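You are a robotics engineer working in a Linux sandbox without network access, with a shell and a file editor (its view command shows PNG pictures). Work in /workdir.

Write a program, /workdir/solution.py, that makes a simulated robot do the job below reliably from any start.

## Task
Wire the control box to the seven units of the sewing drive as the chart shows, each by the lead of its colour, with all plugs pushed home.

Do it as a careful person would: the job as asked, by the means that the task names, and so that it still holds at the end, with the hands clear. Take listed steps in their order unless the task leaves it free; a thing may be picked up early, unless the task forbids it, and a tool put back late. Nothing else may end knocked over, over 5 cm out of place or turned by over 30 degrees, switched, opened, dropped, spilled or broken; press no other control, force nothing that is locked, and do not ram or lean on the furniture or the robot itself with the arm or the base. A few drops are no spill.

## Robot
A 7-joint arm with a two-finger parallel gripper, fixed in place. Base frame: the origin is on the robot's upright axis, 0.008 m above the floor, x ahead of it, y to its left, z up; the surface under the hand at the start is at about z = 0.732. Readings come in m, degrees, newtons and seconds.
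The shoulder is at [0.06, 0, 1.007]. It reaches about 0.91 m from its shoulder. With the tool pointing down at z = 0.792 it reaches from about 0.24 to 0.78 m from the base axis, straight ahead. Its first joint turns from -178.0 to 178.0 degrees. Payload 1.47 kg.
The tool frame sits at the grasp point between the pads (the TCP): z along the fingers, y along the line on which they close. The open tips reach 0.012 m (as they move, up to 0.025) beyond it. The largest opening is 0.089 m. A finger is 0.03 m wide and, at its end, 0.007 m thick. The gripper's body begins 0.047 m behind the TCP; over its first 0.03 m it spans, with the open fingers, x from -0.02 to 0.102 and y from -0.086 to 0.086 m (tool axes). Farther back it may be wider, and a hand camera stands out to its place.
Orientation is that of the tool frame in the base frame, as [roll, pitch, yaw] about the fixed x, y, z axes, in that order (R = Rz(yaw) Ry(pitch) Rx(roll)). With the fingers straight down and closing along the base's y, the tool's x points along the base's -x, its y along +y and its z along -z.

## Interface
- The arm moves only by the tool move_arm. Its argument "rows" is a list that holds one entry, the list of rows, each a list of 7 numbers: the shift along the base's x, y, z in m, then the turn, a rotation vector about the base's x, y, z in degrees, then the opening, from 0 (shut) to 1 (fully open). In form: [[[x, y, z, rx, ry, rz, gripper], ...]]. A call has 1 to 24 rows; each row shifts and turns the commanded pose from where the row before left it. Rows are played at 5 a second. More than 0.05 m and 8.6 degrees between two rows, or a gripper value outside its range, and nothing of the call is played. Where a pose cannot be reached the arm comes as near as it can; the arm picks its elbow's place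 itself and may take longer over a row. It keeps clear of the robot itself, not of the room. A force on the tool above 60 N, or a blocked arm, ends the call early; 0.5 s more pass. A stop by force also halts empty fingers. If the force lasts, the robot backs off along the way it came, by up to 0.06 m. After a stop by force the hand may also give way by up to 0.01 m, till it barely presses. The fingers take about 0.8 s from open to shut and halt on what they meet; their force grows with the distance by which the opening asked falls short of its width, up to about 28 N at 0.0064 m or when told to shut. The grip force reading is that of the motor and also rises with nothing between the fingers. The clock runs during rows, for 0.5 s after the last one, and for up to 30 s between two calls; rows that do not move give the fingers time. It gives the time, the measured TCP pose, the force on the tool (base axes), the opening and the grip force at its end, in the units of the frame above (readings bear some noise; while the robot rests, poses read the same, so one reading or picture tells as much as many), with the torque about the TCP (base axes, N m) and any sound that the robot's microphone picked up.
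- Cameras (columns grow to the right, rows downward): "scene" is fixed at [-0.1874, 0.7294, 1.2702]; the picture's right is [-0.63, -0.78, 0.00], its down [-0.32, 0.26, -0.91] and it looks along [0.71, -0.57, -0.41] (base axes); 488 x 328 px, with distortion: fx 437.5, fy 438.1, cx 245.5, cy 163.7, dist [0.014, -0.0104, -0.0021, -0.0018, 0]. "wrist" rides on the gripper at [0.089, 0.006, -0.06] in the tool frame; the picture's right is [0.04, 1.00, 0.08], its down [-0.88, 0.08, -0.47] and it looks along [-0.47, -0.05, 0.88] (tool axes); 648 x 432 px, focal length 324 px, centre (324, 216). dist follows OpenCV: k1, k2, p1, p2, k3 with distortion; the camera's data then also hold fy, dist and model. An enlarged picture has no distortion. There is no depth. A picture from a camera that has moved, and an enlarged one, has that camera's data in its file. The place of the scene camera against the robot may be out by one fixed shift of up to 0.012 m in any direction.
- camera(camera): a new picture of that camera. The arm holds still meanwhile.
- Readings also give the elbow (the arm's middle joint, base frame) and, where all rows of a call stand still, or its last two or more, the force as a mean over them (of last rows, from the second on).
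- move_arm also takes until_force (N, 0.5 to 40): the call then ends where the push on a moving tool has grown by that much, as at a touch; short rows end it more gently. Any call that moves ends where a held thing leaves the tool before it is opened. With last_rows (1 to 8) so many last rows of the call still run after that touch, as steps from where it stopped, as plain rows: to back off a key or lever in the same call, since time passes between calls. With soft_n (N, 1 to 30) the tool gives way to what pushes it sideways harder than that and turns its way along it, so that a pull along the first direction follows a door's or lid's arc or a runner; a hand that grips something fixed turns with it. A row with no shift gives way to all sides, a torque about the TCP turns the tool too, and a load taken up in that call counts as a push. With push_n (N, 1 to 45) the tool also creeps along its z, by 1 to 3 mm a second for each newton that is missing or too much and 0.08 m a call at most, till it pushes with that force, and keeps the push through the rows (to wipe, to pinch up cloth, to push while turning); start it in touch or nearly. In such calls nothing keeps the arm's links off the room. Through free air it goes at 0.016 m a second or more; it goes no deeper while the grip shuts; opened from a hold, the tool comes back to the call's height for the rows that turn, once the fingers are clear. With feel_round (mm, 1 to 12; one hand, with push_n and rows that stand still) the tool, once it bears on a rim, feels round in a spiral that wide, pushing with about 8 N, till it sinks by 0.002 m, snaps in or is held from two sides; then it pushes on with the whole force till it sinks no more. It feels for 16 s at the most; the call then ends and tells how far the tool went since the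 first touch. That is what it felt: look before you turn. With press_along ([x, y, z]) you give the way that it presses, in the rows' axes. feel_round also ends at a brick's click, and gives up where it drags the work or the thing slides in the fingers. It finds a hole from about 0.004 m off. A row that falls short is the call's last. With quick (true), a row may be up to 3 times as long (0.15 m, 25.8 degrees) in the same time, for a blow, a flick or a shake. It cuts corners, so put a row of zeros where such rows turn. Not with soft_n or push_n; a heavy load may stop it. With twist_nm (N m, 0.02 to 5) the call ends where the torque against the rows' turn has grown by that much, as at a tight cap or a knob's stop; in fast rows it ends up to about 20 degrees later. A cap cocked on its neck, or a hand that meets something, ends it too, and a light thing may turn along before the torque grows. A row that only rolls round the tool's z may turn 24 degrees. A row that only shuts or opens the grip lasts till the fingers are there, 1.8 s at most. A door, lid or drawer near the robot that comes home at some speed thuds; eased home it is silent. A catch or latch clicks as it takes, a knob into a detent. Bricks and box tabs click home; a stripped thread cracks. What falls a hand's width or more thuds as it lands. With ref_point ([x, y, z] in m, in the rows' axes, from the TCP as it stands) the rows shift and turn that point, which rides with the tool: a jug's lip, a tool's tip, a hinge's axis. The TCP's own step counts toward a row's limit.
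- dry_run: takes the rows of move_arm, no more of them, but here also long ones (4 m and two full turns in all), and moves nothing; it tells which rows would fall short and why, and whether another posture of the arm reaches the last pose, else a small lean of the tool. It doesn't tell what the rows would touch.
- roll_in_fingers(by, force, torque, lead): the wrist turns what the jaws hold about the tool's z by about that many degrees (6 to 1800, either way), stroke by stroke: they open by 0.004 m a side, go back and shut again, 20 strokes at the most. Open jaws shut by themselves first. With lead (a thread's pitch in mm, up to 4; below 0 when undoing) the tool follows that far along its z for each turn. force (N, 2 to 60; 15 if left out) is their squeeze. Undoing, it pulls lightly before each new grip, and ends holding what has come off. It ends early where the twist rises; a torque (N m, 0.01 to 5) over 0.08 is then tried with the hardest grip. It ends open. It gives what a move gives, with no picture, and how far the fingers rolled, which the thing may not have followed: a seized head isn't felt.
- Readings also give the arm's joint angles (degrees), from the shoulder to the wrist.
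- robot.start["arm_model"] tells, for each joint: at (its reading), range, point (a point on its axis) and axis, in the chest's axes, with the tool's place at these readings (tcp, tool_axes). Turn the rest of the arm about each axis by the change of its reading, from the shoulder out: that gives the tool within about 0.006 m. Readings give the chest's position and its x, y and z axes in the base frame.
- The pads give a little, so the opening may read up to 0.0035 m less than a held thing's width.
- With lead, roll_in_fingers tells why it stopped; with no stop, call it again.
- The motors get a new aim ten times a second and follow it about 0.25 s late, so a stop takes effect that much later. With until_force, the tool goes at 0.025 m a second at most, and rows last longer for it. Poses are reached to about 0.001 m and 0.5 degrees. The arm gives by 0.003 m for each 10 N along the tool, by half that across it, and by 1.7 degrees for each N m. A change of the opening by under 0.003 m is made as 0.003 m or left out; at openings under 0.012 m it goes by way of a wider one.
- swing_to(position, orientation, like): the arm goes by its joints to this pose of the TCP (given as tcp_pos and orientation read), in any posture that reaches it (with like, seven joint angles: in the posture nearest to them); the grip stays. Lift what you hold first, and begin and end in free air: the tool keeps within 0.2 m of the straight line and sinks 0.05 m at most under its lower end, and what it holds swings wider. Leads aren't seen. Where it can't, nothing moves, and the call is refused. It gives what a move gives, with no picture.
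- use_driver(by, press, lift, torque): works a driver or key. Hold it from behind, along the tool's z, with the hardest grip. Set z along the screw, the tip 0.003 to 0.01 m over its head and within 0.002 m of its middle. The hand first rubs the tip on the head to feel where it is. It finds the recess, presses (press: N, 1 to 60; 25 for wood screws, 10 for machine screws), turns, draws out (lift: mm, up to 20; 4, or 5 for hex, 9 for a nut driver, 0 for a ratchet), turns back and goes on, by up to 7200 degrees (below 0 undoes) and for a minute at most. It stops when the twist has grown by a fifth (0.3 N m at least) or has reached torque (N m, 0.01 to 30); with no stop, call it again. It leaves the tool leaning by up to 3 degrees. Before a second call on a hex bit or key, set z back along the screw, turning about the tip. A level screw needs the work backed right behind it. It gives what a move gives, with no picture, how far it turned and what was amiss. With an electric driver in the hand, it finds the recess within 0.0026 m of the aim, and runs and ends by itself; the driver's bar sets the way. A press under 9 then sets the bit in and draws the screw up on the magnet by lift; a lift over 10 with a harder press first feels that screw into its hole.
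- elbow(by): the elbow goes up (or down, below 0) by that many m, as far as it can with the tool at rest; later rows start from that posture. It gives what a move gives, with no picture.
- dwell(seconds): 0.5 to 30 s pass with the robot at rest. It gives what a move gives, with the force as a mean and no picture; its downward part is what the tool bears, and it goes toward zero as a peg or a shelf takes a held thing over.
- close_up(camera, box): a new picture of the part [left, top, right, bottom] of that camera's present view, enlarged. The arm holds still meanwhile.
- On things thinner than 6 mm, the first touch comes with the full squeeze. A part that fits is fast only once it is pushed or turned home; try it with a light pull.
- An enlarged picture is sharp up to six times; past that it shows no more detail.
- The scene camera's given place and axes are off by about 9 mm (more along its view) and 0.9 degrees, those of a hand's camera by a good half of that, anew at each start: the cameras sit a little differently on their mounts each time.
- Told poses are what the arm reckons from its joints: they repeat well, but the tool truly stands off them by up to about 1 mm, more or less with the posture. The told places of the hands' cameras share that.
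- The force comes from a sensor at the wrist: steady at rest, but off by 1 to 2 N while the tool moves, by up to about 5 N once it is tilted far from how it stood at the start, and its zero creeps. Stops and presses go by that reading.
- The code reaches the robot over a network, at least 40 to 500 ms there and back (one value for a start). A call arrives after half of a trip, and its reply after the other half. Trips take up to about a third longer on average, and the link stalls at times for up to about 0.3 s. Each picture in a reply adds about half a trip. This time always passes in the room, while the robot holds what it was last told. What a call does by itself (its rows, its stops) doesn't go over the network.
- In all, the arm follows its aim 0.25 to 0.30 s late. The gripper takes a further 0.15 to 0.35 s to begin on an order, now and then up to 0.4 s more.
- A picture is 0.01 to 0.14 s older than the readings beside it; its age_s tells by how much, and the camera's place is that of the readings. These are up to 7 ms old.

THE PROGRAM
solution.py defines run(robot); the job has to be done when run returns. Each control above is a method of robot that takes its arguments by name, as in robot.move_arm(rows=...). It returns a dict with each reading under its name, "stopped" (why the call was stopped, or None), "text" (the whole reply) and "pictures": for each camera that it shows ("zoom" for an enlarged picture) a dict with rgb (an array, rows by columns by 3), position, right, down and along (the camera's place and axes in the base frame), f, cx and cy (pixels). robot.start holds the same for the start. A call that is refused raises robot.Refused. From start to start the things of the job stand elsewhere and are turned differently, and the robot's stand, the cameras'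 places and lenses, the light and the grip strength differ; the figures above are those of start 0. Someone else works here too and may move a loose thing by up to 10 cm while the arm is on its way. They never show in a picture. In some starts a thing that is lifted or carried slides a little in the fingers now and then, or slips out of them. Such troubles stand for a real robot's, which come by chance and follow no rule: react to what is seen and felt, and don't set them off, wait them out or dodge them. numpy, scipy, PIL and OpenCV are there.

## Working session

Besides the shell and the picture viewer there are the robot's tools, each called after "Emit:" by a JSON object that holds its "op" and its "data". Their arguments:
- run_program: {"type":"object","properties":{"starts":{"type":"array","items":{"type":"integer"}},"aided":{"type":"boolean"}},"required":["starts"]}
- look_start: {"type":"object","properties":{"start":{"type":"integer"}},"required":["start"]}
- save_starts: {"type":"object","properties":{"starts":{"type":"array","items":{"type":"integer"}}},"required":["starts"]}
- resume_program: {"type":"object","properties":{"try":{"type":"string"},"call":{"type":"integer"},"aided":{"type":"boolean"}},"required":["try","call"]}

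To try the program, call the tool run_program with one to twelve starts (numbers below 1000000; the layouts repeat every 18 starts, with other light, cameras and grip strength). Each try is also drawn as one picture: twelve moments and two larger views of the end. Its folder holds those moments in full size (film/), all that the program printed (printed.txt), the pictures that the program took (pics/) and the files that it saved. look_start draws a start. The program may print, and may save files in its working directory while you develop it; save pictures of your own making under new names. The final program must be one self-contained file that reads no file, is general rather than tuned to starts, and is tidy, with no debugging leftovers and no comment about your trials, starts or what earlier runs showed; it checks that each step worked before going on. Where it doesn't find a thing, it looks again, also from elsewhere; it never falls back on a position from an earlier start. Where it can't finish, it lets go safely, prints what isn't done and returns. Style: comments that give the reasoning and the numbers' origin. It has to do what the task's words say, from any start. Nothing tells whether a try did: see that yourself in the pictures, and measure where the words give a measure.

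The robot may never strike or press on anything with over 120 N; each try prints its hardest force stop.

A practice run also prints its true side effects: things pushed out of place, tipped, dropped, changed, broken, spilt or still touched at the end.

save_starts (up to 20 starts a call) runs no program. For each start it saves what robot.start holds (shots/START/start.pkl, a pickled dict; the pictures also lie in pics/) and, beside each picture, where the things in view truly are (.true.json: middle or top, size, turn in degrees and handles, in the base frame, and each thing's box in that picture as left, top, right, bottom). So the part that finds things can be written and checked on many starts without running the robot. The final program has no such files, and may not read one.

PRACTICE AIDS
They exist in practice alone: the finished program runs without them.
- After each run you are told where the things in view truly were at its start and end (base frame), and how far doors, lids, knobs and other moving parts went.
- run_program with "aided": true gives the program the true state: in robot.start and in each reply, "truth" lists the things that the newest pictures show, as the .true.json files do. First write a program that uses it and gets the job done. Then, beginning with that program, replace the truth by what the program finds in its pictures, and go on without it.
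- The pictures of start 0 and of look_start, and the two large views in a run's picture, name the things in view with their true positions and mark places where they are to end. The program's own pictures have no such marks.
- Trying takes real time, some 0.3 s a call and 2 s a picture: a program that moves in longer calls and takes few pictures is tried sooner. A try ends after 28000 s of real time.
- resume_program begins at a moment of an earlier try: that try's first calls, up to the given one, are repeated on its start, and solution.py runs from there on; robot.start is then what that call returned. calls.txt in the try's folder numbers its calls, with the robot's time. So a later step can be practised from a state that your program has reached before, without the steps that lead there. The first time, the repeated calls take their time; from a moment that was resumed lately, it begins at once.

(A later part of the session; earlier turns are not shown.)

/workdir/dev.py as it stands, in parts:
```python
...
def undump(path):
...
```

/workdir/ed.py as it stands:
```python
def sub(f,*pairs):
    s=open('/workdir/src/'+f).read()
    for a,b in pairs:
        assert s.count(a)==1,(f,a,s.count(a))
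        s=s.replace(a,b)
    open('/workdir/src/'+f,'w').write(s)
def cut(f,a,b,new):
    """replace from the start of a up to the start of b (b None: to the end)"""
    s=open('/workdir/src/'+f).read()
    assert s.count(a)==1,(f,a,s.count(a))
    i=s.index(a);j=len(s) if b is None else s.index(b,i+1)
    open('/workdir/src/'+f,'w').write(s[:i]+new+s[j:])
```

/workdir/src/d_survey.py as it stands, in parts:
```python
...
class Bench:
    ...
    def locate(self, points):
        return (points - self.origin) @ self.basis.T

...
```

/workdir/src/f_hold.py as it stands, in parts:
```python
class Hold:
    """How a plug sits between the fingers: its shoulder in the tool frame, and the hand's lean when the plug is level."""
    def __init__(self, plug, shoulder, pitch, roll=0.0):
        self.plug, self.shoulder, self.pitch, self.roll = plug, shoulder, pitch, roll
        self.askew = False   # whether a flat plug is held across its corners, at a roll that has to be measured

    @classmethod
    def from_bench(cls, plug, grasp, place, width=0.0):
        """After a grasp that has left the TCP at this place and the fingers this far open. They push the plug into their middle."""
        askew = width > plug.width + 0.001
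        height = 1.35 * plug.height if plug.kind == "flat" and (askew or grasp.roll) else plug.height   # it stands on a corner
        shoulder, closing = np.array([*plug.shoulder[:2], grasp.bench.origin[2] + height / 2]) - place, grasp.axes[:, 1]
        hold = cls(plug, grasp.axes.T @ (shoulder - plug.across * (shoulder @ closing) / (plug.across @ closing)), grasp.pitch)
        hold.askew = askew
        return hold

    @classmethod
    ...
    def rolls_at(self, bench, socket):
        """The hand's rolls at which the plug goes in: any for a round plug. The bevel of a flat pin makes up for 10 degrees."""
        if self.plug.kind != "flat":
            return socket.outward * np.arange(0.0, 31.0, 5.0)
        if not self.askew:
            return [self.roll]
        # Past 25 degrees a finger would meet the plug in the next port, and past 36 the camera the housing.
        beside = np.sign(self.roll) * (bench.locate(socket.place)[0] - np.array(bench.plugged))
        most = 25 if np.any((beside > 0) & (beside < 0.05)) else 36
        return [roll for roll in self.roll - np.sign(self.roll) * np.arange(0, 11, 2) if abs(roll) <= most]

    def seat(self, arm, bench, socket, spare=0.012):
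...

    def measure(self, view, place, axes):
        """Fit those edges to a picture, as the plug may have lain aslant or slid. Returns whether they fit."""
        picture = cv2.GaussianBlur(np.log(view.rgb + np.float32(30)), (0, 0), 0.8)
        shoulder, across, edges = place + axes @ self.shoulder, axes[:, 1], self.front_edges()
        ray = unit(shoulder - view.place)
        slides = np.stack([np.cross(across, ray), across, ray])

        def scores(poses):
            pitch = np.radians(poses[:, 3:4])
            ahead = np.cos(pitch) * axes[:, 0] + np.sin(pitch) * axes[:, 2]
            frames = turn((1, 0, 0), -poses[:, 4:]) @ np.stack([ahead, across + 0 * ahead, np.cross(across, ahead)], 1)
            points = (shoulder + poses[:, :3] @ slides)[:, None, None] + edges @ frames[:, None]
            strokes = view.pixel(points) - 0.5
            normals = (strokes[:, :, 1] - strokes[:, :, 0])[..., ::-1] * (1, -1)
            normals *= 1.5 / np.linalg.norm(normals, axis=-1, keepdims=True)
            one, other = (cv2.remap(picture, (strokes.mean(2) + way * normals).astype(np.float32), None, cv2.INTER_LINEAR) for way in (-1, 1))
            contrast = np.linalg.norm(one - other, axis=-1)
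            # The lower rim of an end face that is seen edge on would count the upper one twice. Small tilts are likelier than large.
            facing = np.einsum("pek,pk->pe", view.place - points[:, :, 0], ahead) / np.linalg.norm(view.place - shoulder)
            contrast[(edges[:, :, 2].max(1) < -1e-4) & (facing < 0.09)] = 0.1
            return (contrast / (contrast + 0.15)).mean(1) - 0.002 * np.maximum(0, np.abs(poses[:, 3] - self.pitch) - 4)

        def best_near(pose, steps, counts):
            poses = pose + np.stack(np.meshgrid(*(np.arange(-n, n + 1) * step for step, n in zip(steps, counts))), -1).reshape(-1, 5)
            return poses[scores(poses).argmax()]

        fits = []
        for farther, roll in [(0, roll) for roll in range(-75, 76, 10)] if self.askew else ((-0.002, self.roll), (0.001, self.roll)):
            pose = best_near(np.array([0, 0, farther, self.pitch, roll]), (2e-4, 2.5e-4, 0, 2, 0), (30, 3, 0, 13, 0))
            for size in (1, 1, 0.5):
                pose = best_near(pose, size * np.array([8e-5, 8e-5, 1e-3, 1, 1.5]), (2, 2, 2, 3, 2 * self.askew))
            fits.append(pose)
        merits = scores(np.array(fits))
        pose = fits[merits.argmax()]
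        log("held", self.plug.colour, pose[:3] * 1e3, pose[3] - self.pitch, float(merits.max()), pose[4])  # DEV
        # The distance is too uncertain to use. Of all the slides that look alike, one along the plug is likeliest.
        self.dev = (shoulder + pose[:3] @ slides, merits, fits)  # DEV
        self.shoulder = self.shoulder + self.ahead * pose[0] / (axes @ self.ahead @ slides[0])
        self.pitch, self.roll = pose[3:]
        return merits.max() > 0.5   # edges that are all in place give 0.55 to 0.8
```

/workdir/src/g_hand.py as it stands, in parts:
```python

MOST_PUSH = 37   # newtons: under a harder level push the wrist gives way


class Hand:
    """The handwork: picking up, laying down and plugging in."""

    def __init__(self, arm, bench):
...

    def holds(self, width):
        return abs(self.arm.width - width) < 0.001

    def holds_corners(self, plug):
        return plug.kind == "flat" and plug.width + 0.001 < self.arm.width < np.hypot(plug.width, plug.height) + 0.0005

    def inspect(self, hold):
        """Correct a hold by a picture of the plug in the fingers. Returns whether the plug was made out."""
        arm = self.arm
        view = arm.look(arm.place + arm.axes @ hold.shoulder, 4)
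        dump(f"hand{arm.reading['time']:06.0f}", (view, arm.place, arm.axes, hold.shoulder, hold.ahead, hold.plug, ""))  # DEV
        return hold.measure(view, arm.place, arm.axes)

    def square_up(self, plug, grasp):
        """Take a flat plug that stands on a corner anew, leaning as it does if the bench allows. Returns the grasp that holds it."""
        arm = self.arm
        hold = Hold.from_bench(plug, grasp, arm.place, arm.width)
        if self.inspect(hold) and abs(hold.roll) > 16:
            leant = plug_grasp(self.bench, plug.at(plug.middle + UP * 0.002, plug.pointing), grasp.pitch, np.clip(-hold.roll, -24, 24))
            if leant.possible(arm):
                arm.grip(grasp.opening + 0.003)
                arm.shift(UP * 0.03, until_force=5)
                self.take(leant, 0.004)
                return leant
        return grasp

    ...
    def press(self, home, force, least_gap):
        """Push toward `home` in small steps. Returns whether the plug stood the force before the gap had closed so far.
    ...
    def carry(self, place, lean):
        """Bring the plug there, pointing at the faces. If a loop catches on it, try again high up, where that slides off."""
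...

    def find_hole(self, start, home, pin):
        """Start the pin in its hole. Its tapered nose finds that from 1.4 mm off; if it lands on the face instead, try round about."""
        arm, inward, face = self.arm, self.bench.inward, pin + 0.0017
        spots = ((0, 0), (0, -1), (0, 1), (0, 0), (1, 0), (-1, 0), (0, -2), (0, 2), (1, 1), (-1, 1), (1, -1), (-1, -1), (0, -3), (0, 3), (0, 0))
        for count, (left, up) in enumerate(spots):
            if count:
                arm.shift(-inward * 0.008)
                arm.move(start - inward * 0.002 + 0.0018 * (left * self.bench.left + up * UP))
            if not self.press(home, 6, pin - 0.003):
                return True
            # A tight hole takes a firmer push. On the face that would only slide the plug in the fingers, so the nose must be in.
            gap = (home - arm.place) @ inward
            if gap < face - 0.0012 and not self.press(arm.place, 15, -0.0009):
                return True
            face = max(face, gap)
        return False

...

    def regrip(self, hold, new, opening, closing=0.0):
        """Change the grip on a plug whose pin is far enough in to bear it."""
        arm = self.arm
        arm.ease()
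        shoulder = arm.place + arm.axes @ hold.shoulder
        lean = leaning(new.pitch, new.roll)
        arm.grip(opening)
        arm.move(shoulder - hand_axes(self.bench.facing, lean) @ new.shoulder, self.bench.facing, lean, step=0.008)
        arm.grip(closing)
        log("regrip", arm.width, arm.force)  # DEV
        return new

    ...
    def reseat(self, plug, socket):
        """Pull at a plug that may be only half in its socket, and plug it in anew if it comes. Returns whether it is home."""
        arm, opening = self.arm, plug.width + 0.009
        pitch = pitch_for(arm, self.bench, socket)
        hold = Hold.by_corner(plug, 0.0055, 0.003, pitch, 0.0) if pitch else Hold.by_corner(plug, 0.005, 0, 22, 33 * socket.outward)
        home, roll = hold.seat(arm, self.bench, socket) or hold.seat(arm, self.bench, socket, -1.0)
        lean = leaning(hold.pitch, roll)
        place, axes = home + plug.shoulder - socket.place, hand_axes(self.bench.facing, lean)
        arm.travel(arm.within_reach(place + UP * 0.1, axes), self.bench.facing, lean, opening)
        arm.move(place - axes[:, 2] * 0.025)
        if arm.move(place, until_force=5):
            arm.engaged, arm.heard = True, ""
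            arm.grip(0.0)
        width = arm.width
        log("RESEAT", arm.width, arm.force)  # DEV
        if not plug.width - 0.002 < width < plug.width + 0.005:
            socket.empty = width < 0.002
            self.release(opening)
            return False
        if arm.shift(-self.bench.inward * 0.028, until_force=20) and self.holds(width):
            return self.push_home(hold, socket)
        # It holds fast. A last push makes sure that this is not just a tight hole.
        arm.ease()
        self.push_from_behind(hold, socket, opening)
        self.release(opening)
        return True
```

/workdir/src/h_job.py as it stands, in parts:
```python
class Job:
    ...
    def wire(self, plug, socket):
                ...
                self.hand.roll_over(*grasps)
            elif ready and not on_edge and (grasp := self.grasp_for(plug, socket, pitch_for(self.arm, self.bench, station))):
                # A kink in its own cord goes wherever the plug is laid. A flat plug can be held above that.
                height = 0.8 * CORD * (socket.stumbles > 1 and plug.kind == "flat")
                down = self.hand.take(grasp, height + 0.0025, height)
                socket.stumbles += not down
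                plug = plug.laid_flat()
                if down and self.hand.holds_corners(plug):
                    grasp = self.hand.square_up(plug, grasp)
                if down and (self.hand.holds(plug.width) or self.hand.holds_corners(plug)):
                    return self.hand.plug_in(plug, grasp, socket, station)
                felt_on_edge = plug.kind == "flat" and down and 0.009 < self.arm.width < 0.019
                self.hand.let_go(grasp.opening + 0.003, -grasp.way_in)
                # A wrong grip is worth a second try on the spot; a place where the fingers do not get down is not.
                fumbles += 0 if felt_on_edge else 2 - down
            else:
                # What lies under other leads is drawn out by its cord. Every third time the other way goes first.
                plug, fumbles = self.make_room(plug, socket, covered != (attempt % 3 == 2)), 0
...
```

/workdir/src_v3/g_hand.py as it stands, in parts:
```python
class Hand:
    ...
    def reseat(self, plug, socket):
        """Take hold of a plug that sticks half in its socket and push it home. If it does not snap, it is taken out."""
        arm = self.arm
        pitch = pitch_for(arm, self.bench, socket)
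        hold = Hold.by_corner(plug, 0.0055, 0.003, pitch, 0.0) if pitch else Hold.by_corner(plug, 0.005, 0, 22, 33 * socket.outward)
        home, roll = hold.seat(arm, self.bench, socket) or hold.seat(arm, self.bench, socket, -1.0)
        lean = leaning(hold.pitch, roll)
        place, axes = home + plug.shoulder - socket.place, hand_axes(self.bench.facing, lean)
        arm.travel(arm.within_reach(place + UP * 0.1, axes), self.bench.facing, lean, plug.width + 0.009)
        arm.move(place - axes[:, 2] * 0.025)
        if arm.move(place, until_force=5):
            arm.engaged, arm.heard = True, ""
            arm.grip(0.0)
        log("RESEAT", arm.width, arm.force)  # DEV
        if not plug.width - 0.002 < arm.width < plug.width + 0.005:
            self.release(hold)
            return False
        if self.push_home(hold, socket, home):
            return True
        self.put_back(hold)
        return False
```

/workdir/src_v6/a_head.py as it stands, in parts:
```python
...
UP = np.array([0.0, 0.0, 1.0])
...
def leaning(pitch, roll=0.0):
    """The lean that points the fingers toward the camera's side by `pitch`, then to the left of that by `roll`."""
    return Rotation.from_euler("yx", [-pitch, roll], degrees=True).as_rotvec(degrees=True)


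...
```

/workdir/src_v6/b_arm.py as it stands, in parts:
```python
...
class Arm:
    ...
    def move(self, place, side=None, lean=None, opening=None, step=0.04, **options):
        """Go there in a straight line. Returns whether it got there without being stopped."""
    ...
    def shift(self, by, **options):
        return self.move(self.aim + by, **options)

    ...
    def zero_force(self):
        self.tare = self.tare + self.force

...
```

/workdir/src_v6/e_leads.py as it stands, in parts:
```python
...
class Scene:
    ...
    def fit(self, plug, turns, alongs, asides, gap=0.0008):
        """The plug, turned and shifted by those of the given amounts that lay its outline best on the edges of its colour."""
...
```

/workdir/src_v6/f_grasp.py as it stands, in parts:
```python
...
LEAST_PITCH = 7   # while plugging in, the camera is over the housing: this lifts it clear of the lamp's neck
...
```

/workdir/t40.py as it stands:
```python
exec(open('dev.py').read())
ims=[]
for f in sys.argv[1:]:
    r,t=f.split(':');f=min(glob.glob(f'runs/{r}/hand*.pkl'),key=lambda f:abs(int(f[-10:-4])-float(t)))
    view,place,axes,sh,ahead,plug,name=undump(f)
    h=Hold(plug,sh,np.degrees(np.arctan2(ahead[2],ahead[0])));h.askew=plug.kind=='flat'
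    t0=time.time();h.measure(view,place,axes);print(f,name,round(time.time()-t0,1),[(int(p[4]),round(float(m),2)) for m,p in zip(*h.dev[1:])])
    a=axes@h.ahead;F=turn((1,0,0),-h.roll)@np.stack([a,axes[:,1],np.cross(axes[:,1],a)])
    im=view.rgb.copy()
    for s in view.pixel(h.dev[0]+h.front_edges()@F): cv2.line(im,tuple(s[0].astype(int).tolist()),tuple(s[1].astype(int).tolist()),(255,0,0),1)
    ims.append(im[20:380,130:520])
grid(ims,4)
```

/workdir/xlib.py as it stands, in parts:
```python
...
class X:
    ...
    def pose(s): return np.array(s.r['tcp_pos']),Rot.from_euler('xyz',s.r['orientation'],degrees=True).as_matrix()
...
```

```bash
cd /workdir; for r in 038_start66 039_start64; do echo "## $r"; grep -v -E "^ |^seated|^stock|^truth" runs/$r/log.txt | cut -c1-260; done
```

```text
## 038_start66
===== 763.0 port 7 purple
close purple [([-0.1076, 0.1338, 0.006], 36, 0.8, 20)]
plan 7 False (7, 0, 0) 0
take 7 0 0.0 height 0.0004 width 0.0168 wanted 0.0137
held purple [-0.92, 0.35, -1.0] -2.5 0.7128 -21.0
take 7 21.0 0.0 height -0.0004 width 0.0144 wanted 0.0137
plug in port 7 purple [0.0212, 0.0, 0.0267] 7 0.0
held purple [-1.0, -0.04, -3.0] -5.0 0.6793 0.0
profile 14.2:2(1,0) 14.1:6(0,1) 14.1:6(0,1) 14.1:6(0,1) [0.1, 14.1, 0.2]
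profile 15.3:0(0,0) 14.1:0(0,0) 13.2:1(-0,-1) 11.7:2(-1,-3) 11.4:7(-0,1) 11.4:7(-1,1) 11.4:5(-2,-1) [0.1, 11.4, -2.6]
profile -0.1:9(-1,1) -0.1:12(-1,1) -0.2:14(-1,2) -0.3:16(-0,1) -0.3:16(-0,2) [-0.1, -0.3, 0.4]
profile 15.5:-0(0,0) 14.5:0(0,0) 14.2:3(0,1) 14.2:5(0,1) 14.1:7(0,2) 14.1:4(0,-0) 14.0:8(-1,3) 14.1:6(0,0) 14.1:6(0,0) [0.4, 14.1, 2.3]
profile 15.4:0(-0,0) 14.5:0(0,0) 13.4:3(1,-1) 11.9:1(0,-4) 11.4:7(-1,-1) 11.4:7(-0,-0) 11.4:7(-1,-1) [-0.0, 11.4, -1.8]
profile -0.1:8(-0,0) -0.3:13(-0,2) -0.3:13(-1,0) -0.5:15(-0,2) -0.5:15(-0,2) -0.6:14(-0,0) [0.0, -0.6, 0.2]
profile 15.9:0(0,0) 14.2:2(-0,0) 14.1:7(-1,2) 14.1:3(0,-0) 14.1:6(-0,0) 14.1:6(-0,1) 14.1:6(-0,0) [2.3, 14.1, 0.9]
profile 15.8:-0(0,0) 13.9:0(0,0) 13.4:2(1,-0) 12.1:2(2,-3) 11.4:6(1,-1) 11.4:5(2,-1) 11.4:5(2,-1) [-0.2, 11.4, -1.5]
profile -0.4:11(2,3) -0.6:14(1,3) -0.6:13(1,1) -0.6:14(0,1) [0.3, -0.6, 0.4]
profile 15.3:0(-0,0) 13.7:0(-0,0) 11.9:1(-0,2) 11.7:4(-1,3) 11.7:3(-1,1) 10.7:5(-1,1) 10.6:4(-1,0) 10.0:6(-2,1) [0.1, 10.0, -1.5]
profile -1.5:6(-2,1) [0.3, -1.5, -0.2]
profile 8.2:10(-1,2) 8.1:12(-1,2) 7.9:16(-0,4) 7.8:16(0,2) 7.7:20(-0,3) 7.6:21(-0,2) 7.3:25(-0,3) 7.1:25(-0,2) 7.0:29(-1,3) 6.8:32(-0,2) 1.7:22(-1,-3)S 1.2:25(-0,-1)S 1.2:29(-1,1)S [0.3, 1.2, -1.2]
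RESULT port 7 purple True
## 039_start64
===== 904.7 the unit for port 1 blue
close blue [([0.4405, 0.2311, 0.006], 53, 0.88, 20)]
plan 10 False (10, 0, 0) 0
take 10 0 0.0 height 0.0012 width 0.0187 wanted 0.0147
held blue [0.04, -0.13, -1.5] 0.0 0.5806 39.5
take 10 -24.0 0.0 height 0.0004 width 0.0161 wanted 0.0147
plug in the unit for port 1 blue [0.0191, -0.0, 0.0297] 10 0.0
held blue [-0.12, 1.15, -1.0] -0.5 0.6795 8.75
profile 14.2:0(0,-0) 13.0:-0(-0,0) 12.0:1(1,0) 10.7:3(-1,1) 10.6:6(-2,2) 10.6:3(0,-0) 10.5:6(-1,1) 10.5:9(-3,2) 10.6:3(0,-0) 10.6:7(-1,1) 10.5:6(-1,1) 10.5:5(-1,-1) [0.0, 10.5, 1.1]
profile -0.1:8(-2,1) -0.2:12(-2,2) -0.2:12(-2,2) -0.3:15(-2,2) -0.3:12(-0,1) -0.4:15(-1,1) -0.4:15(-1,1) -0.4:15(-1,1) [-0.5, -0.4, 0.3]
profile 16.5:-0(0,-0) 15.0:-0(-0,-0) 13.5:0(0,-0) 12.1:1(0,0) 11.9:3(-1,1) 11.8:7(-1,2) 11.7:4(1,1) 10.6:3(1,1) 10.5:6(-1,2) 10.5:7(-1,2) 10.4:7(-0,1) [-0.3, 10.4, 0.7]
profile 0.0:7(-1,1) -0.1:10(-1,1) -0.3:14(-3,3) -0.3:11(-1,1) -0.5:15(-1,2) -0.6:14(-1,1) -0.6:15(-1,1) [0.0, -0.6, 0.6]
profile 16.3:-0(-0,-0) 14.9:0(-0,-0) 13.6:-0(-0,-0) 12.1:0(-0,-0) 10.6:2(-1,-1) 10.6:4(-2,-0) 10.6:5(-2,0) 10.6:6(-1,-0) [-0.3, 10.6, 0.8]
profile -0.2:9(-2,1) -0.4:11(-3,1) -0.4:13(-2,2) -0.5:14(-2,1) -0.6:13(0,1) -0.6:15(-1,1) -0.7:14(-1,0) -0.7:15(0,0) [-0.2, -0.7, 0.4]
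profile 16.3:-0(0,-0) 14.8:0(0,-0) 13.5:0(0,-0) 12.4:0(0,-0) 10.7:0(0,1) 10.5:4(-2,2) 10.5:5(-2,2) 10.4:5(-1,2) 10.4:4(-1,0) [-0.3, 10.4, 0.9]
profile -0.1:7(-2,1) -0.2:10(-3,3) -0.2:11(-1,2) -0.4:14(-2,3) -0.4:14(-1,1) -0.4:13(-0,0) -0.6:16(-1,1) -0.6:14(0,0) -0.6:16(-1,1) [-0.1, -0.6, 0.6]
profile 16.6:0(-0,-0) 14.8:0(0,-0) 13.7:-0(0,-0) 12.6:1(0,-0) 12.5:5(-1,1) 12.5:5(0,1) 12.5:5(1,-0) [2.6, 12.5, -0.4]
profile -0.1:7(-0,1) -0.1:10(-2,2) -0.2:14(-2,3) -0.3:13(-1,2) -0.4:13(-0,1) -0.3:13(1,1) -0.4:16(-1,2) -0.4:15(-1,0) [0.2, -0.4, 0.5]
profile 16.7:0(0,-0) 15.0:0(0,-0) 13.2:0(0,-0) 12.1:0(0,-0) 10.6:1(1,1) 10.4:4(1,3) 10.4:2(3,1) 10.3:6(2,2) 10.3:5(3,0) 10.2:7(1,1) [-0.4, 10.2, 1.2]
profile -0.2:9(0,1) -0.3:12(-1,3) -0.4:14(-1,2) -0.4:14(-1,1) -0.5:14(0,1) [-0.0, -0.5, 0.2]
profile 16.4:0(0,-0) 14.8:0(0,-0) 13.4:0(-0,-0) 12.5:0(-0,-0) 12.3:3(0,0) 12.3:5(0,1) 12.3:6(1,1) 12.2:6(1,0) [0.6, 12.2, -3.5]
profile -0.1:7(0,1) -0.1:13(-2,3) -0.2:13(-2,2) -0.3:13(-0,1) -0.5:13(0,1) -0.6:15(-1,2) -0.6:15(-1,0) [-0.1, -0.6, 0.6]
profile 16.2:0(-0,-0) 14.7:0(0,-0) 13.5:0(0,-0) 11.9:1(0,-0) 11.6:2(0,-1) 10.6:4(-1,-2) 10.5:7(-2,-0) 10.5:5(-0,-1) 10.5:5(-0,-1) [-0.3, 10.5, 1.4]
profile -0.1:11(-3,2) -0.1:12(-3,2) -0.3:13(-1,1) -0.4:15(-1,1) -0.6:12(0,0) -0.6:15(-1,1) -0.7:15(-0,0) -0.7:14(-0,-0) [-0.3, -0.7, 0.2]
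profile 16.2:0(0,0) 14.9:0(-0,-0) 13.3:0(-0,0) 12.5:2(0,0) 12.5:4(-1,1) 12.5:7(-1,2) 12.4:5(1,-0) 12.4:5(1,-0) [2.0, 12.4, 1.8]
profile -0.1:7(-1,1) -0.1:11(-1,2) -0.2:13(-2,2) -0.3:14(-1,2) -0.6:16(-2,2) -0.6:14(-0,1) [0.0, -0.6, 0.4]
profile 16.7:0(0,0) 15.2:0(0,-0) 13.9:0(0,-0) 12.3:1(0,0) 11.4:2(1,0) 10.7:2(2,0) 10.1:5(0,0) 10.1:5(2,0) 10.1:8(0,1) [-0.7, 10.1, 1.7]
profile -0.3:10(-0,2) -0.4:13(-1,2) -0.4:13(-1,2) -0.5:13(0,1) -0.6:16(-1,2) -0.6:15(-0,1) -0.6:15(-0,1) [0.1, -0.6, 0.3]
profile 16.0:0(0,-0) 14.7:0(0,-0) 13.1:0(-0,0) 12.0:0(-0,-0) 12.1:3(-1,0) 12.1:4(0,0) 12.0:5(1,0) 12.0:5(1,0) [2.2, 12.0, -2.5]
profile -0.1:10(-2,2) -0.2:11(-0,2) -0.4:14(-1,2) -0.3:15(-2,2) -0.3:13(1,-0) -0.4:15(-1,1) -0.4:16(-1,0) -0.4:16(-0,0) [0.0, -0.4, 0.4]
profile 16.4:0(-0,0) 14.5:0(-0,-0) 13.6:0(-0,-0) 12.1:2(-0,0) 12.0:5(-0,1) 12.0:5(-0,1) 12.0:6(0,1) [-2.4, 12.0, -1.4]
profile -0.1:7(-0,1) -0.2:10(-1,2) -0.2:13(-2,2) -0.2:14(-1,2) -0.3:13(-1,1) -0.4:16(-1,2) [-0.1, -0.4, 0.4]
profile 16.4:0(0,-0) 15.1:0(-0,0) 13.7:0(0,0) 12.4:2(0,0) 12.3:4(-1,1) 12.2:6(-1,2) 12.3:4(0,0) 12.2:5(1,0) 12.1:6(-0,0) 12.1:7(1,0) [-0.1, 12.1, -5.4]
profile 0.0:10(-2,2) -0.2:13(-2,2) -0.3:13(-1,1) -0.3:16(-1,2) -0.3:13(1,-0) -0.4:14(-1,1) -0.4:15(-0,1) -0.4:15(-0,1) [0.2, -0.4, 0.5]
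profile 16.6:0(-0,0) 15.2:0(0,0) 13.3:0(-0,0) 12.2:1(-0,-0) 12.2:3(-1,1) 12.1:6(-2,0) 12.0:4(1,-0) 12.0:7(-1,1) [-0.4, 12.0, 5.1]
profile -0.1:11(-2,2) -0.1:11(-1,2) -0.2:13(-1,2) -0.3:14(-1,2) -0.4:15(-2,2) [-0.3, -0.4, 0.3]
profile 16.7:0(0,0) 15.0:0(0,-0) 13.7:0(0,-0) 11.8:0(0,-0) 10.9:2(-0,0) 10.6:6(-2,2) 10.2:3(-1,1) 10.1:7(-3,2) 10.1:4(0,0) 10.1:7(-1,1) [-0.2, 10.1, 1.3]
profile -0.1:10(-3,2) -0.2:10(-1,2) -0.3:13(-2,2) -0.4:13(-1,1) -0.6:15(-2,2) -0.6:13(1,-0) -0.7:15(-1,1) -0.6:14(1,0) -0.6:16(-1,1) [-0.2, -0.6, 0.5]
===== 1280.4 the unit for port 1 blue
close blue [([0.3826, 0.1122, 0.006], 1, 0.91, 20)]
plan 10 False (10, 0, 0) 0
take 10 0 0.0 height 0.0013 width 0.0187 wanted 0.0147
held blue [0.84, -0.01, -2.0] 1.5 0.617 31.25
plug in the unit for port 1 blue [0.0207, -0.0, 0.0244] 10 0.0
held blue [0.4, 0.08, -2.0] 2.0 0.6729 31.25
profile 14.9:-0(0,0) 13.4:-0(-0,-0) 12.2:1(0,-1) 10.9:1(1,-2) 9.1:2(0,-1) [0.5, 9.1, -0.6]
profile 7.9:1(1,-0) 6.2:3(-1,0) 5.8:4(-1,0) 4.8:5(-1,1) 3.9:5(-0,0) 2.0:4(1,-0)S 1.0:6(-1,0)S 0.9:10(-2,2)S [0.6, 0.9, -0.5]
RESULT the unit for port 1 blue True
```

```bash
cd /workdir && ls runs/038_start66/hand* runs/039_start64/hand*; python3 t40.py $(ls runs/038_start66/hand* runs/039_start64/hand* | sed 's/runs\///; s/\/hand0*/:/; s/.pkl//') | grep held; grep -A14 "^held blue \[-0.12" runs/039_start64/log.txt | cut -c1-170
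```

```text
runs/038_start66/hand000778.pkl
runs/038_start66/hand000805.pkl
runs/039_start64/hand000920.pkl
runs/039_start64/hand000953.pkl
runs/039_start64/hand001295.pkl
runs/039_start64/hand001306.pkl
held purple [-0.92, 0.35, -1.0] -2.5 0.7128 -21.0
held purple [-1.04, -0.37, -2.5] -4.5 0.7788 -5.75
held blue [0.04, -0.13, -1.5] 0.0 0.5806 39.5
held blue [-0.12, 1.15, -1.0] -0.5 0.6795 8.75
held blue [0.84, -0.01, -2.0] 1.5 0.617 31.25
held blue [0.4, 0.08, -2.0] 2.0 0.6729 31.25
held blue [-0.12, 1.15, -1.0] -0.5 0.6795 8.75
    mv 958.9 [0.2295, 0.7029, 0.8249] [-171.2, -9.4, 41.0] F [-0.4, 0.8, 0.8] M [-0.15, -0.08, -0.01] w 0.0161 [70, 51, 9, 70, -6, 47, 37]   
    mv 959.9 [0.228, 0.7031, 0.812] [-171.1, -9.5, 40.5] F [-0.3, 0.4, 1.1] M [-0.09, -0.06, 0.0] w 0.0161 [71, 52, 8, 70, -6, 46, 38]   
    mv 961.0 [0.2292, 0.7038, 0.8117] [-171.1, -9.4, 40.5] F [-0.3, 0.5, 1.2] M [-0.1, -0.07, 0.0] w 0.0156 [71, 52, 8, 70, -6, 46, 38]   
    mv 962.1 [0.2302, 0.7048, 0.8117] [-171.1, -9.5, 40.5] F [-0.3, 0.5, 1.1] M [-0.1, -0.07, -0.01] w 0.0156 [71, 52, 8, 69, -6, 46, 38]   
    mv 963.1 [0.2312, 0.7055, 0.8116] [-171.1, -9.5, 40.5] F [-0.2, 0.5, 1.2] M [-0.11, -0.05, 0.0] w 0.0156 [71, 52, 8, 69, -6, 46, 38]   
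    mv 964.4 [0.2316, 0.7066, 0.8115] [-171.0, -9.4, 40.6] F [-1.8, 0.6, 1.2] M [-0.07, -0.02, 0.05] w 0.0156 [70, 53, 8, 68, -6, 47, 37]   
    mv 965.4 [0.2328, 0.7072, 0.8122] [-171.2, -9.2, 40.6] F [-2.5, -2.2, 2.1] M [-0.15, -0.11, -0.01] w 0.0149 [70, 53, 8, 67, -6, 47, 37]   
    mv 966.5 [0.2329, 0.7072, 0.8122] [-171.3, -9.1, 40.6] F [-3.9, -5.1, 3.1] M [-0.18, -0.09, -0.01] w 0.0149 [70, 53, 8, 67, -6, 48, 37]   
    mv 967.6 [0.233, 0.7071, 0.8122] [-171.2, -9.1, 40.7] F [-3.0, -1.5, 1.0] M [-0.15, -0.08, 0.03] w 0.0149 [70, 53, 8, 67, -6, 48, 37]   
    mv 968.7 [0.233, 0.7072, 0.8123] [-171.3, -9.0, 40.6] F [-3.5, -4.2, 1.9] M [-0.2, -0.05, 0.01] w 0.0149 [70, 53, 8, 67, -6, 48, 37]   
    mv 969.8 [0.233, 0.7072, 0.8124] [-171.3, -8.9, 40.7] F [-5.2, -7.5, 3.2] M [-0.23, -0.06, -0.02] w 0.0149 [70, 54, 8, 67, -6, 48, 37]   
    mv 970.8 [0.233, 0.7071, 0.8122] [-171.2, -9.1, 40.7] F [-2.9, -1.5, 0.8] M [-0.15, -0.05, 0.04] w 0.0149 [70, 53, 8, 67, -6, 48, 37]   
    mv 971.9 [0.233, 0.7071, 0.8123] [-171.2, -9.0, 40.7] F [-4.6, -4.5, 2.0] M [-0.18, -0.06, 0.03] w 0.0149 [70, 53, 8, 67, -6, 48, 37]   
    mv 973.0 [0.2331, 0.7071, 0.8123] [-171.2, -9.0, 40.7] F [-4.6, -4.4, 2.0] M [-0.2, -0.06, 0.02] w 0.0149 [70, 53, 8, 67, -6, 48, 37]   
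```

View /workdir/v/m.png

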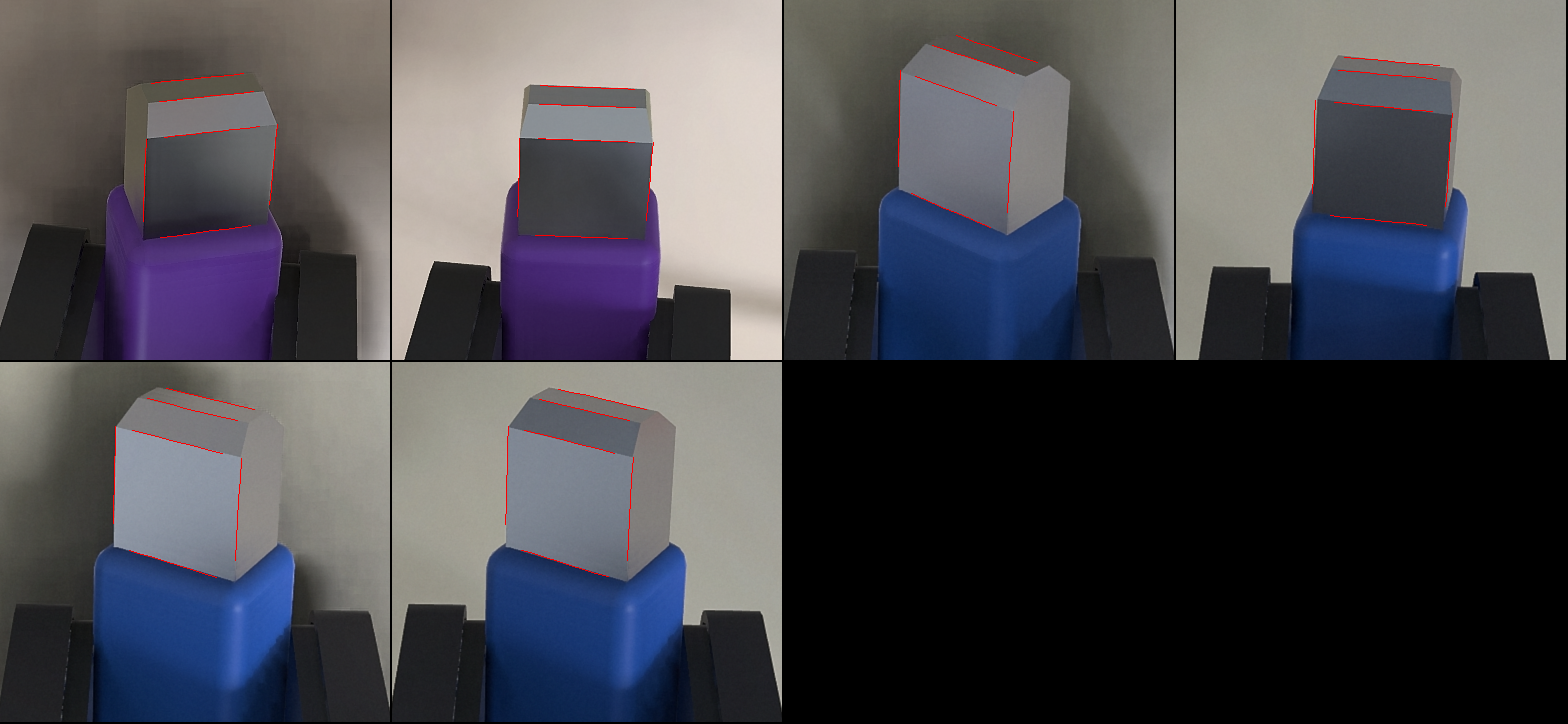

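```bash
cd /workdir && cat > /tmp/e.py <<'E'
from ed import *
sub('f_hold.py',
('''        self.askew = False   # whether a flat plug is held across its corners, at a roll that has to be measured
''',''),
('''        askew = width > plug.width + 0.001
        height = 1.35 * plug.height if plug.kind == "flat" and (askew or grasp.roll) else plug.height   # it stands on a corner
        shoulder, closing = np.array([*plug.shoulder[:2], grasp.bench.origin[2] + height / 2]) - place, grasp.axes[:, 1]
        hold = cls(plug, grasp.axes.T @ (shoulder - plug.across * (shoulder @ closing) / (plug.across @ closing)), grasp.pitch)
        hold.askew = askew
        return hold
''','''        on_corner = plug.kind == "flat" and (width > plug.width + 0.001 or grasp.roll != 0)   # that lifts its axis by 2 mm
        shoulder = np.array([*plug.shoulder[:2], grasp.bench.origin[2] + plug.height / 2 + 0.002 * on_corner]) - place
        closing = grasp.axes[:, 1]
        return cls(plug, grasp.axes.T @ (shoulder - plug.across * (shoulder @ closing) / (plug.across @ closing)), grasp.pitch)
'''),
('''        """The hand's rolls at which the plug goes in: any for a round plug. The bevel of a flat pin makes up for 10 degrees."""
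''','''        """The hand's rolls at which the plug goes in: any for a round plug, but a flat pin jams if it is over 4 degrees off."""
'''),
('''        if not self.askew:
            return [self.roll]
        # Past 25 degrees a finger would meet the plug in the next port, and past 36 the camera the housing.
        beside = np.sign(self.roll) * (bench.locate(socket.place)[0] - np.array(bench.plugged))
        most = 25 if np.any((beside > 0) & (beside < 0.05)) else 36
        return [roll for roll in self.roll - np.sign(self.roll) * np.arange(0, 11, 2) if abs(roll) <= most]
''','''        # Past 25 degrees a finger would meet a plug in the next port, past 38 a knuckle one in the next unit, past 44 the camera the housing.
        beside = np.sign(self.roll) * (bench.locate(socket.place)[0] - np.array(bench.plugged))
        most = (25, 38, 44)[np.searchsorted((0.05, 0.12), beside[beside > 0.01].min(initial=1.0))]
        return [self.roll + off for off in (0, -1.5, 1.5, -3, 3) if abs(self.roll + off) <= most]
'''),
('''    def measure(self, view, place, axes):
        """Fit those edges to a picture, as the plug may have lain aslant or slid. Returns whether they fit."""
''','''    def measure(self, view, place, axes, by_corners):
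        """Fit those edges to a picture, as the plug may have lain aslant or slid. Returns whether they fit.

        A flat plug that is held by its corners may be rolled any way.
        """
'''),
('''if self.askew else ((-0.002, self.roll), (0.001, self.roll)):''','''if by_corners else ((-0.002, 0), (0.001, 0)):'''),
('''2 * self.askew))''','''2 * (self.plug.kind == "flat")))'''),
('''        self.pitch, self.roll = pose[3:]
''','''        self.pitch, self.roll = pose[3], pose[4] * (abs(pose[4]) > 3.5)   # less is the fit's own scatter
'''))
sub('g_hand.py',
('''        return hold.measure(view, arm.place, arm.axes)
''','''        return hold.measure(view, arm.place, arm.axes, self.holds_corners(hold.plug))
'''),
('''    def square_up(self, plug, grasp):
        """Take a flat plug that stands on a corner anew, leaning as it does if the bench allows. Returns the grasp that holds it."""
''','''    def square_up(self, plug, grasp, socket):
        """For a flat plug that stands on a corner: if the hand can't roll that far at the socket, take it anew with a lean. Returns the grasp."""
'''),
('''self.inspect(hold) and abs(hold.roll) > 16:''','''self.inspect(hold) and not hold.seat(arm, self.bench, socket):'''))
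sub('h_job.py',('square_up(plug, grasp)','square_up(plug, grasp, station)'))
cut('g_hand.py','    def find_hole(','    def regrip(','''    def find_hole(self, hold, home, roll, spots):
        """Start the pin in its hole. Its tapered nose finds that from 1.4 mm off, so the spots to try lie 1.8 mm apart."""
        arm, inward, pin = self.arm, self.bench.inward, hold.plug.pin
        start, face = home - inward * (pin + 0.004), pin + 0.0017
        arm.move(start + UP * 0.015, lean=leaning(hold.pitch, roll))
        arm.move(start - inward * 0.001)
        for left, up in spots:
            arm.move(start + 0.0018 * (left * self.bench.left + up * UP))
            if not arm.engaged:
                arm.zero_force()
                arm.engaged, arm.heard = True, ""
            if not self.press(home, 6, pin - 0.003):
                return True
            # A tight hole takes a firmer push. On the face that would only slide the plug in the fingers, so the nose must be in.
            gap = (home - arm.place) @ inward
            if gap < face - 0.0012 and not self.press(arm.place, 15, -0.0009):
                return True
            face = max(face, gap)
            arm.shift(-inward * 0.008)
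        return False

    def offer(self, hold, socket):
        """Bring the plug to the socket and start its pin in the hole. Returns the hand's place for having it home, or None."""
        arm, inward, plug = self.arm, self.bench.inward, hold.plug
        home, roll = hold.seat(arm, self.bench, socket) or hold.seat(arm, self.bench, socket, -1.0)
        log("plug in", socket.name, socket.colour, hold.shoulder, hold.pitch, roll)  # DEV
        # Each round of tries begins with a look at the plug, which may have shifted in the fingers.
        for spots in SPOTS:
            arm.engaged = False
            if not self.carry(home - inward * 0.055 + UP * 0.027, leaning(hold.pitch, roll)) or not self.holds(plug):
                log("CARRY FAILED", arm.width, arm.reading["stopped"])  # DEV
                return None
            if not self.inspect(hold) or hold.pitch < -1:
                return None
            hold.pitch = max(hold.pitch, LEAST_PITCH - 3)   # the hole forgives a few degrees
            seat = hold.seat(arm, self.bench, socket) or hold.seat(arm, self.bench, socket, 0.004)
            if seat is None:
                return None
            home, roll = seat
            if self.find_hole(hold, home, roll, spots):
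                return home if self.holds(plug) else None
            arm.shift(-inward * 0.01)
        return None

''')
sub('g_hand.py',
('''the wrist gives way
''','''the wrist gives way
# Where a hole is felt for, in steps to the left and up. The middle comes again once the face's depth is known.
SPOTS = (((0, 0), (0, -1), (0, 1), (0, 0)),
         ((0, 0), (0, -2), (0, 2), (1, 0), (-1, 0), (0, 0)),
         ((1, 1), (-1, 1), (1, -1), (-1, -1), (0, -3), (0, 3)))
'''),
('''    def holds(self, width):
        return abs(self.arm.width - width) < 0.001

    def holds_corners(self, plug):
        return plug.kind == "flat" and plug.width + 0.001 < self.arm.width < np.hypot(plug.width, plug.height) + 0.0005
''','''    def holds_corners(self, plug):
        return plug.kind == "flat" and plug.width + 0.001 < self.arm.width < np.hypot(plug.width, plug.height) + 0.0005

    def holds(self, plug):
        return abs(self.arm.width - plug.width) <= 0.001 or self.holds_corners(plug)
'''),
('''        width = arm.width
        log("RESEAT"''','''        log("RESEAT"'''),
('''plug.width - 0.002 < width < plug.width + 0.005:
            socket.empty = width < 0.002''','''plug.width - 0.002 < arm.width < plug.width + 0.005:
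            socket.empty = arm.width < 0.002'''),
('''until_force=20) and self.holds(width):''','''until_force=20) and self.holds(plug):'''))
sub('h_job.py',('(self.hand.holds(plug.width) or self.hand.holds_corners(plug))','self.hand.holds(plug)'))
E
cat ed.py; python3 -c "import sys;sys.path.insert(0,'.');exec(open('/tmp/e.py').read())"; grep -n "def regrip" src/g_hand.py; grep -n "holds(" src/*.py
sed -i 's/;h.askew=plug.kind==.flat.//; s/h.measure(view,place,axes)/h.measure(view,place,axes,plug.kind=="flat")/' t40.py
cat > t41.py <<'E'
exec(open('dev.py').read())
log=lambda *a:None
R=[]
for f in sorted(glob.glob('runs/0[23][457]_start*/hand*.pkl')):
    view,place,axes,sh,ahead,plug,name=undump(f)
    if plug.kind!='flat': continue
    h=Hold(plug,sh,np.degrees(np.arctan2(ahead[2],ahead[0])));h.measure(view,place,axes,False)
    m,fits=h.dev[1:];R.append(fits[m.argmax()][4])
    if abs(R[-1])>3.5: print(f,fits[m.argmax()]*[1e3,1e3,1e3,1,1],m.max())
print(len(R),np.std(R),np.histogram(R,np.arange(-8,9))[0])
E
python3 t41.py
# widths right after the grip, when carried and in the hole, against the plug's nominal width
python3 - <<'E'
import glob,re,numpy as np
D=[]
for f in sorted(glob.glob('runs/0[23][457]_start*/log.txt')):
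    w=None
    for l in open(f):
        if l.startswith('take'): want=float(l.split()[-1])
        m=re.search(r' w ([\d.]+) \[',l)
        if m: w=float(m[1])
        if l.startswith('held'): D.append([w-want,np.nan]);n=0
        if l.startswith('profile') and D and np.isnan(D[-1][1]): D[-1][1]=w-want
D=np.array(D)*1e3
for k in (0,1): print(np.histogram(D[:,k][~np.isnan(D[:,k])],np.arange(-1.55,1.6,.2))[0])
E
```

```text
def sub(f,*pairs):
    s=open('/workdir/src/'+f).read()
    for a,b in pairs:
        assert s.count(a)==1,(f,a,s.count(a))
        s=s.replace(a,b)
    open('/workdir/src/'+f,'w').write(s)
def cut(f,a,b,new):
    """replace from the start of a up to the start of b (b None: to the end)"""
    s=open('/workdir/src/'+f).read()
    assert s.count(a)==1,(f,a,s.count(a))
    i=s.index(a);j=len(s) if b is None else s.index(b,i+1)
    open('/workdir/src/'+f,'w').write(s[:i]+new+s[j:])
231:    def regrip(self, hold, new, opening, closing=0.0):
src/g_hand.py:52:    def holds(self, plug):
src/g_hand.py:216:            if not self.carry(home - inward * 0.055 + UP * 0.027, leaning(hold.pitch, roll)) or not self.holds(plug):
src/g_hand.py:227:                return home if self.holds(plug) else None
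src/g_hand.py:328:        if arm.shift(-self.bench.inward * 0.028, until_force=20) and self.holds(plug):
src/h_job.py:342:                if down and self.hand.holds(plug):
runs/024_start15/hand000960.pkl [-0.12 -0.65  0.   19.5  -6.  ] 0.6985707478523254
runs/025_start19/hand000164.pkl [ 0.88  0.49 -4.5  25.5   5.25] 0.44227850437164307
runs/025_start19/hand000591.pkl [ 0.16  0.4  -1.   21.5   5.25] 0.3551330864429474
runs/025_start30/hand000693.pkl [-0.2  -0.07 -1.    7.5  -5.25] 0.7168199419975281
runs/025_start30/hand001101.pkl [ 0.64 -0.15 -1.5  38.   -6.  ] 0.6880420446395874
runs/025_start31/hand000800.pkl [ 0.4   0.57  0.   32.    7.5 ] 0.6975587010383606
runs/034_start37/hand000139.pkl [ 0.32 -0.51 -2.   26.    7.5 ] 0.4868564009666443
runs/034_start49/hand000628.pkl [ 0.16 -0.1  -0.5  31.5   6.75] 0.6904962658882141
runs/037_start55/hand000311.pkl [ 0.24  0.15 -3.   23.5   5.25] 0.4478530287742615
runs/037_start66/hand001302.pkl [ 0.6   0.07 -1.   38.    7.5 ] 0.7073497176170349
runs/037_start66/hand001535.pkl [ 0.28  0.42 -0.5   7.5   4.5 ] 0.7619840502738953
runs/037_start69/hand000584.pkl [ 0.    0.46  1.   18.    3.75] 0.6916791186332703
174 1.9565927152853577 [ 0  0  3  0  0  8 14 42 69 17  7  6  1  3  1  3]
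[  0   0   0   0   0  15 104 165 174  69  10   1   1   0   0]
[  0   0   0   0   0  20 126 172 160  52   5   1   1   0   0]
```

```bash
cd /workdir && cat > /tmp/e.py <<'E'
from ed import *
sub('f_hold.py',
('''    def measure(self, view, place, axes, by_corners):
        """Fit those edges to a picture, as the plug may have lain aslant or slid. Returns whether they fit.

        A flat plug that is held by its corners may be rolled any way.
        """
''','''    def measure(self, view, place, axes, width):
        """Fit those edges to a picture, as the plug may have lain aslant or slid. Returns whether they fit.

        A flat plug may also be rolled, as far as the width between the fingers allows.
        """
        flat, by_corners = self.plug.kind == "flat", width > self.plug.width + 0.001
'''),
('''            return (contrast / (contrast + 0.15)).mean(1) - 0.002 * np.maximum(0, np.abs(poses[:, 3] - self.pitch) - 4)
''','''            merit = (contrast / (contrast + 0.15)).mean(1) - 0.002 * np.maximum(0, np.abs(poses[:, 3] - self.pitch) - 4)
            span = np.abs(frames[:, 1:] @ across) @ (self.plug.width, self.plug.height)
            return merit - 100 * flat * np.maximum(0, np.abs(span - width) - 0.0004)   # the opening reads to 0.4 mm
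'''))
sub('g_hand.py',('arm.axes, self.holds_corners(hold.plug))','arm.axes, arm.width)'),
('hold.plug, ""))  # DEV','hold.plug, arm.width))  # DEV'))
E
python3 -c "import sys;sys.path.insert(0,'.');exec(open('/tmp/e.py').read())"
cat > t41.py <<'E'
exec(open('dev.py').read())
import re
log=lambda *a:None
R=[]
for f in sorted(glob.glob('runs/0[23][45789]_start*/hand*.pkl')):
    view,place,axes,sh,ahead,plug,name=undump(f)
    if plug.kind!='flat': continue
    W=np.array([(float(a),float(b)) for a,b in re.findall(r'mv ([\d.]+) .* w ([\d.]+) \[',open(f.rsplit('/',1)[0]+'/log.txt').read())])
    w=W[np.abs(W[:,0]-int(f[-10:-4])).argmin(),1]
    h=Hold(plug,sh,np.degrees(np.arctan2(ahead[2],ahead[0])));h.measure(view,place,axes,w)
    m,fits=h.dev[1:];R.append(fits[m.argmax()][4])
    if abs(R[-1])>3.5 or m.max()<.56: print(f,fits[m.argmax()]*[1e3,1e3,1e3,1,1],m.max().round(2),round((w-plug.width)*1e3,1))
print(len(R),np.histogram(R,np.arange(-8,9))[0])
E
python3 t41.py
sed -i 's/h.measure(view,place,axes,plug.kind=="flat")/h.measure(view,place,axes,name if isinstance(name,float) else plug.width)/' t40.py
./build.sh; cat resume_tail.py >> solution.py
```

```text
runs/024_start15/hand000960.pkl [-0.12 -0.65  0.   19.5  -6.  ] 0.7 0.9
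runs/025_start19/hand000164.pkl [ 1.32 -0.54 -1.   25.   32.75] 0.69 4.2
runs/025_start19/hand000591.pkl [ 0.76 -0.7   1.   20.5  33.5 ] 0.64 4.2
runs/025_start30/hand000693.pkl [-0.2  -0.07 -1.    7.5  -5.25] 0.72 0.6
runs/034_start37/hand000139.pkl [ 0.64 -0.12  0.   24.5  33.5 ] 0.65 4.1
runs/034_start42/hand001448.pkl [ 0.28 -0.25 -0.5  11.5  -1.5 ] 0.55 0.3
runs/037_start55/hand000311.pkl [ 0.6   0.46  1.   22.5  32.75] 0.65 4.1
runs/037_start59/hand001239.pkl [ 0.2   0.63  0.   12.    1.5 ] 0.55 0.4
runs/037_start60/hand001546.pkl [-5.36  0.34  6.   27.5   0.  ] 0.22 -2.3
runs/037_start66/hand001535.pkl [ 0.28  0.42 -0.5   7.5   4.5 ] 0.76 0.7
runs/038_start66/hand000778.pkl [ -0.92   0.35  -1.     4.5  -21.  ] 0.71 3.1
runs/038_start66/hand000805.pkl [-1.04 -0.36 -2.5   2.5  -5.25] 0.78 0.7
runs/039_start64/hand000920.pkl [ 0.04 -0.13 -1.5  10.   39.5 ] 0.58 4.0
runs/039_start64/hand000953.pkl [-0.12  1.15 -1.    9.5   8.75] 0.68 1.4
runs/039_start64/hand001295.pkl [ 0.84 -0.01 -2.   11.5  31.25] 0.62 4.0
runs/039_start64/hand001306.pkl [ 0.4   0.08 -2.   12.   31.25] 0.67 4.0
181 [ 0  0  3  0  0  8 16 42 70 16  9  7  1  0  0  0]
```

Emit:
{"op": "resume_program", "data": {"try": "037_start66", "call": 379, "aided": true}}

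```text
start 66: the program ran to its end; ended at 848 s after 57 calls; force stops 0; side effects: none; picture: runs/040_start66/film.png
truly, at the start (base frame, m): blue lead middle [0.198, 0.525, 0.74]; blue plug middle [0.022, 0.712, 0.743], turned 43.0 degrees; blue plug middle [0.371, 0.335, 0.743], turned -137.0 degrees; green lead middle [0.35, 0.557, 0.74]; green plug middle [0.488, 0.361, 0.743], turned 168.0 degrees; yellow lead middle [0.188, 0.428, 0.74]; yellow plug middle [-0.012, 0.579, 0.743], turned 58.0 degrees; yellow plug middle [0.36, 0.253, 0.743], turned -102.0 degrees; red lead middle [0.282, 0.467, 0.74]; red plug middle [0.088, 0.589, 0.743], turned 94.0 degrees; red plug middle [0.453, 0.289, 0.743], turned -123.0 degrees; white lead middle [0.239, 0.299, 0.74]; white plug middle [0.077, 0.492, 0.743], turned 27.0 degrees; white plug middle [0.399, 0.104, 0.743], turned -155.0 degrees; orange lead middle [0.293, 0.498, 0.74]; orange plug middle [0.115, 0.679, 0.743], turned 60.0 degrees
truly, at the end (base frame, m): blue lead middle [0.196, 0.523, 0.74]; blue plug middle [0.022, 0.712, 0.743], turned 43.0 degrees; blue plug middle [0.354, 0.322, 0.743], turned -148.0 degrees; green lead middle [0.311, 0.504, 0.778]; green plug middle [0.314, 0.658, 0.779], turned -49.0 degrees; green plug middle [0.391, 0.569, 0.779], turned -48.0 degrees; yellow lead middle [0.188, 0.428, 0.74]; yellow plug middle [-0.012, 0.579, 0.743], turned 58.0 degrees; yellow plug middle [0.36, 0.253, 0.743], turned -102.0 degrees; red lead middle [0.283, 0.465, 0.74]; red plug middle [0.088, 0.592, 0.743], turned 91.0 degrees; red plug middle [0.447, 0.277, 0.743], turned -129.0 degrees; white lead middle [0.239, 0.299, 0.74]; white plug middle [0.077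, 0.492, 0.743], turned 27.0 degrees; white plug middle [0.399, 0.104, 0.743], turned -155.0 degrees; orange lead middle [0.41, 0.35, 0.757]
```

Emit:
{"op": "resume_program", "data": {"try": "037_start64", "call": 492, "aided": true}}

```text
start 64: the program ran to its end; ended at 984 s after 55 calls; force stops 0; side effects: none; picture: runs/041_start64/film.png
truly, at the start (base frame, m): blue lead middle [0.324, 0.507, 0.747]; blue plug middle [0.124, 0.644, 0.747], turned 36.0 degrees; blue plug middle [0.499, 0.368, 0.747], turned -172.0 degrees; green lead middle [0.536, 0.362, 0.745]; green plug middle [0.384, 0.572, 0.747], turned 32.0 degrees; green plug middle [0.697, 0.16, 0.747], turned -141.0 degrees; yellow lead middle [0.269, 0.364, 0.744]; yellow plug middle [0.068, 0.525, 0.747], turned 45.0 degrees; yellow plug middle [0.435, 0.179, 0.747], turned -172.0 degrees; red lead middle [0.448, 0.362, 0.745]; red plug middle [0.303, 0.574, 0.747], turned 37.0 degrees; red plug middle [0.595, 0.153, 0.747], turned -144.0 degrees; white lead middle [0.347, 0.24, 0.744]; white plug middle [0.145, 0.384, 0.747], turned 48.0 degrees; white plug middle [0.507, 0.055, 0.747], turned -152.0 degrees; orange lead middle [0.475, 0.418, 0.745]
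truly, at the end (base frame, m): blue lead middle [0.285, 0.541, 0.754]; blue plug middle [0.247, 0.725, 0.786], turned -49.0 degrees; blue plug middle [0.427, 0.524, 0.786], turned -46.0 degrees; green lead middle [0.407, 0.455, 0.768]; green plug middle [0.375, 0.584, 0.786], turned -48.0 degrees; green plug middle [0.451, 0.499, 0.786], turned -48.0 degrees; yellow lead middle [0.271, 0.363, 0.744]; yellow plug middle [0.069, 0.524, 0.747], turned 46.0 degrees; yellow plug middle [0.463, 0.194, 0.747], turned -152.0 degrees; red lead middle [0.501, 0.35, 0.765]; red plug middle [0.497, 0.445, 0.786], turned -49.0 degrees; red plug middle [0.674, 0.249, 0.786], turned -49.0 degrees; white lead middle [0.347, 0.24, 0.744]; white plug middle [0.145, 0.384, 0.747], turned 48.0 degrees; white plug middle [0.507, 0.055, 0.747], turned -151.0 degrees; orange lead middle [0.485, 0.381, 0.767]
```

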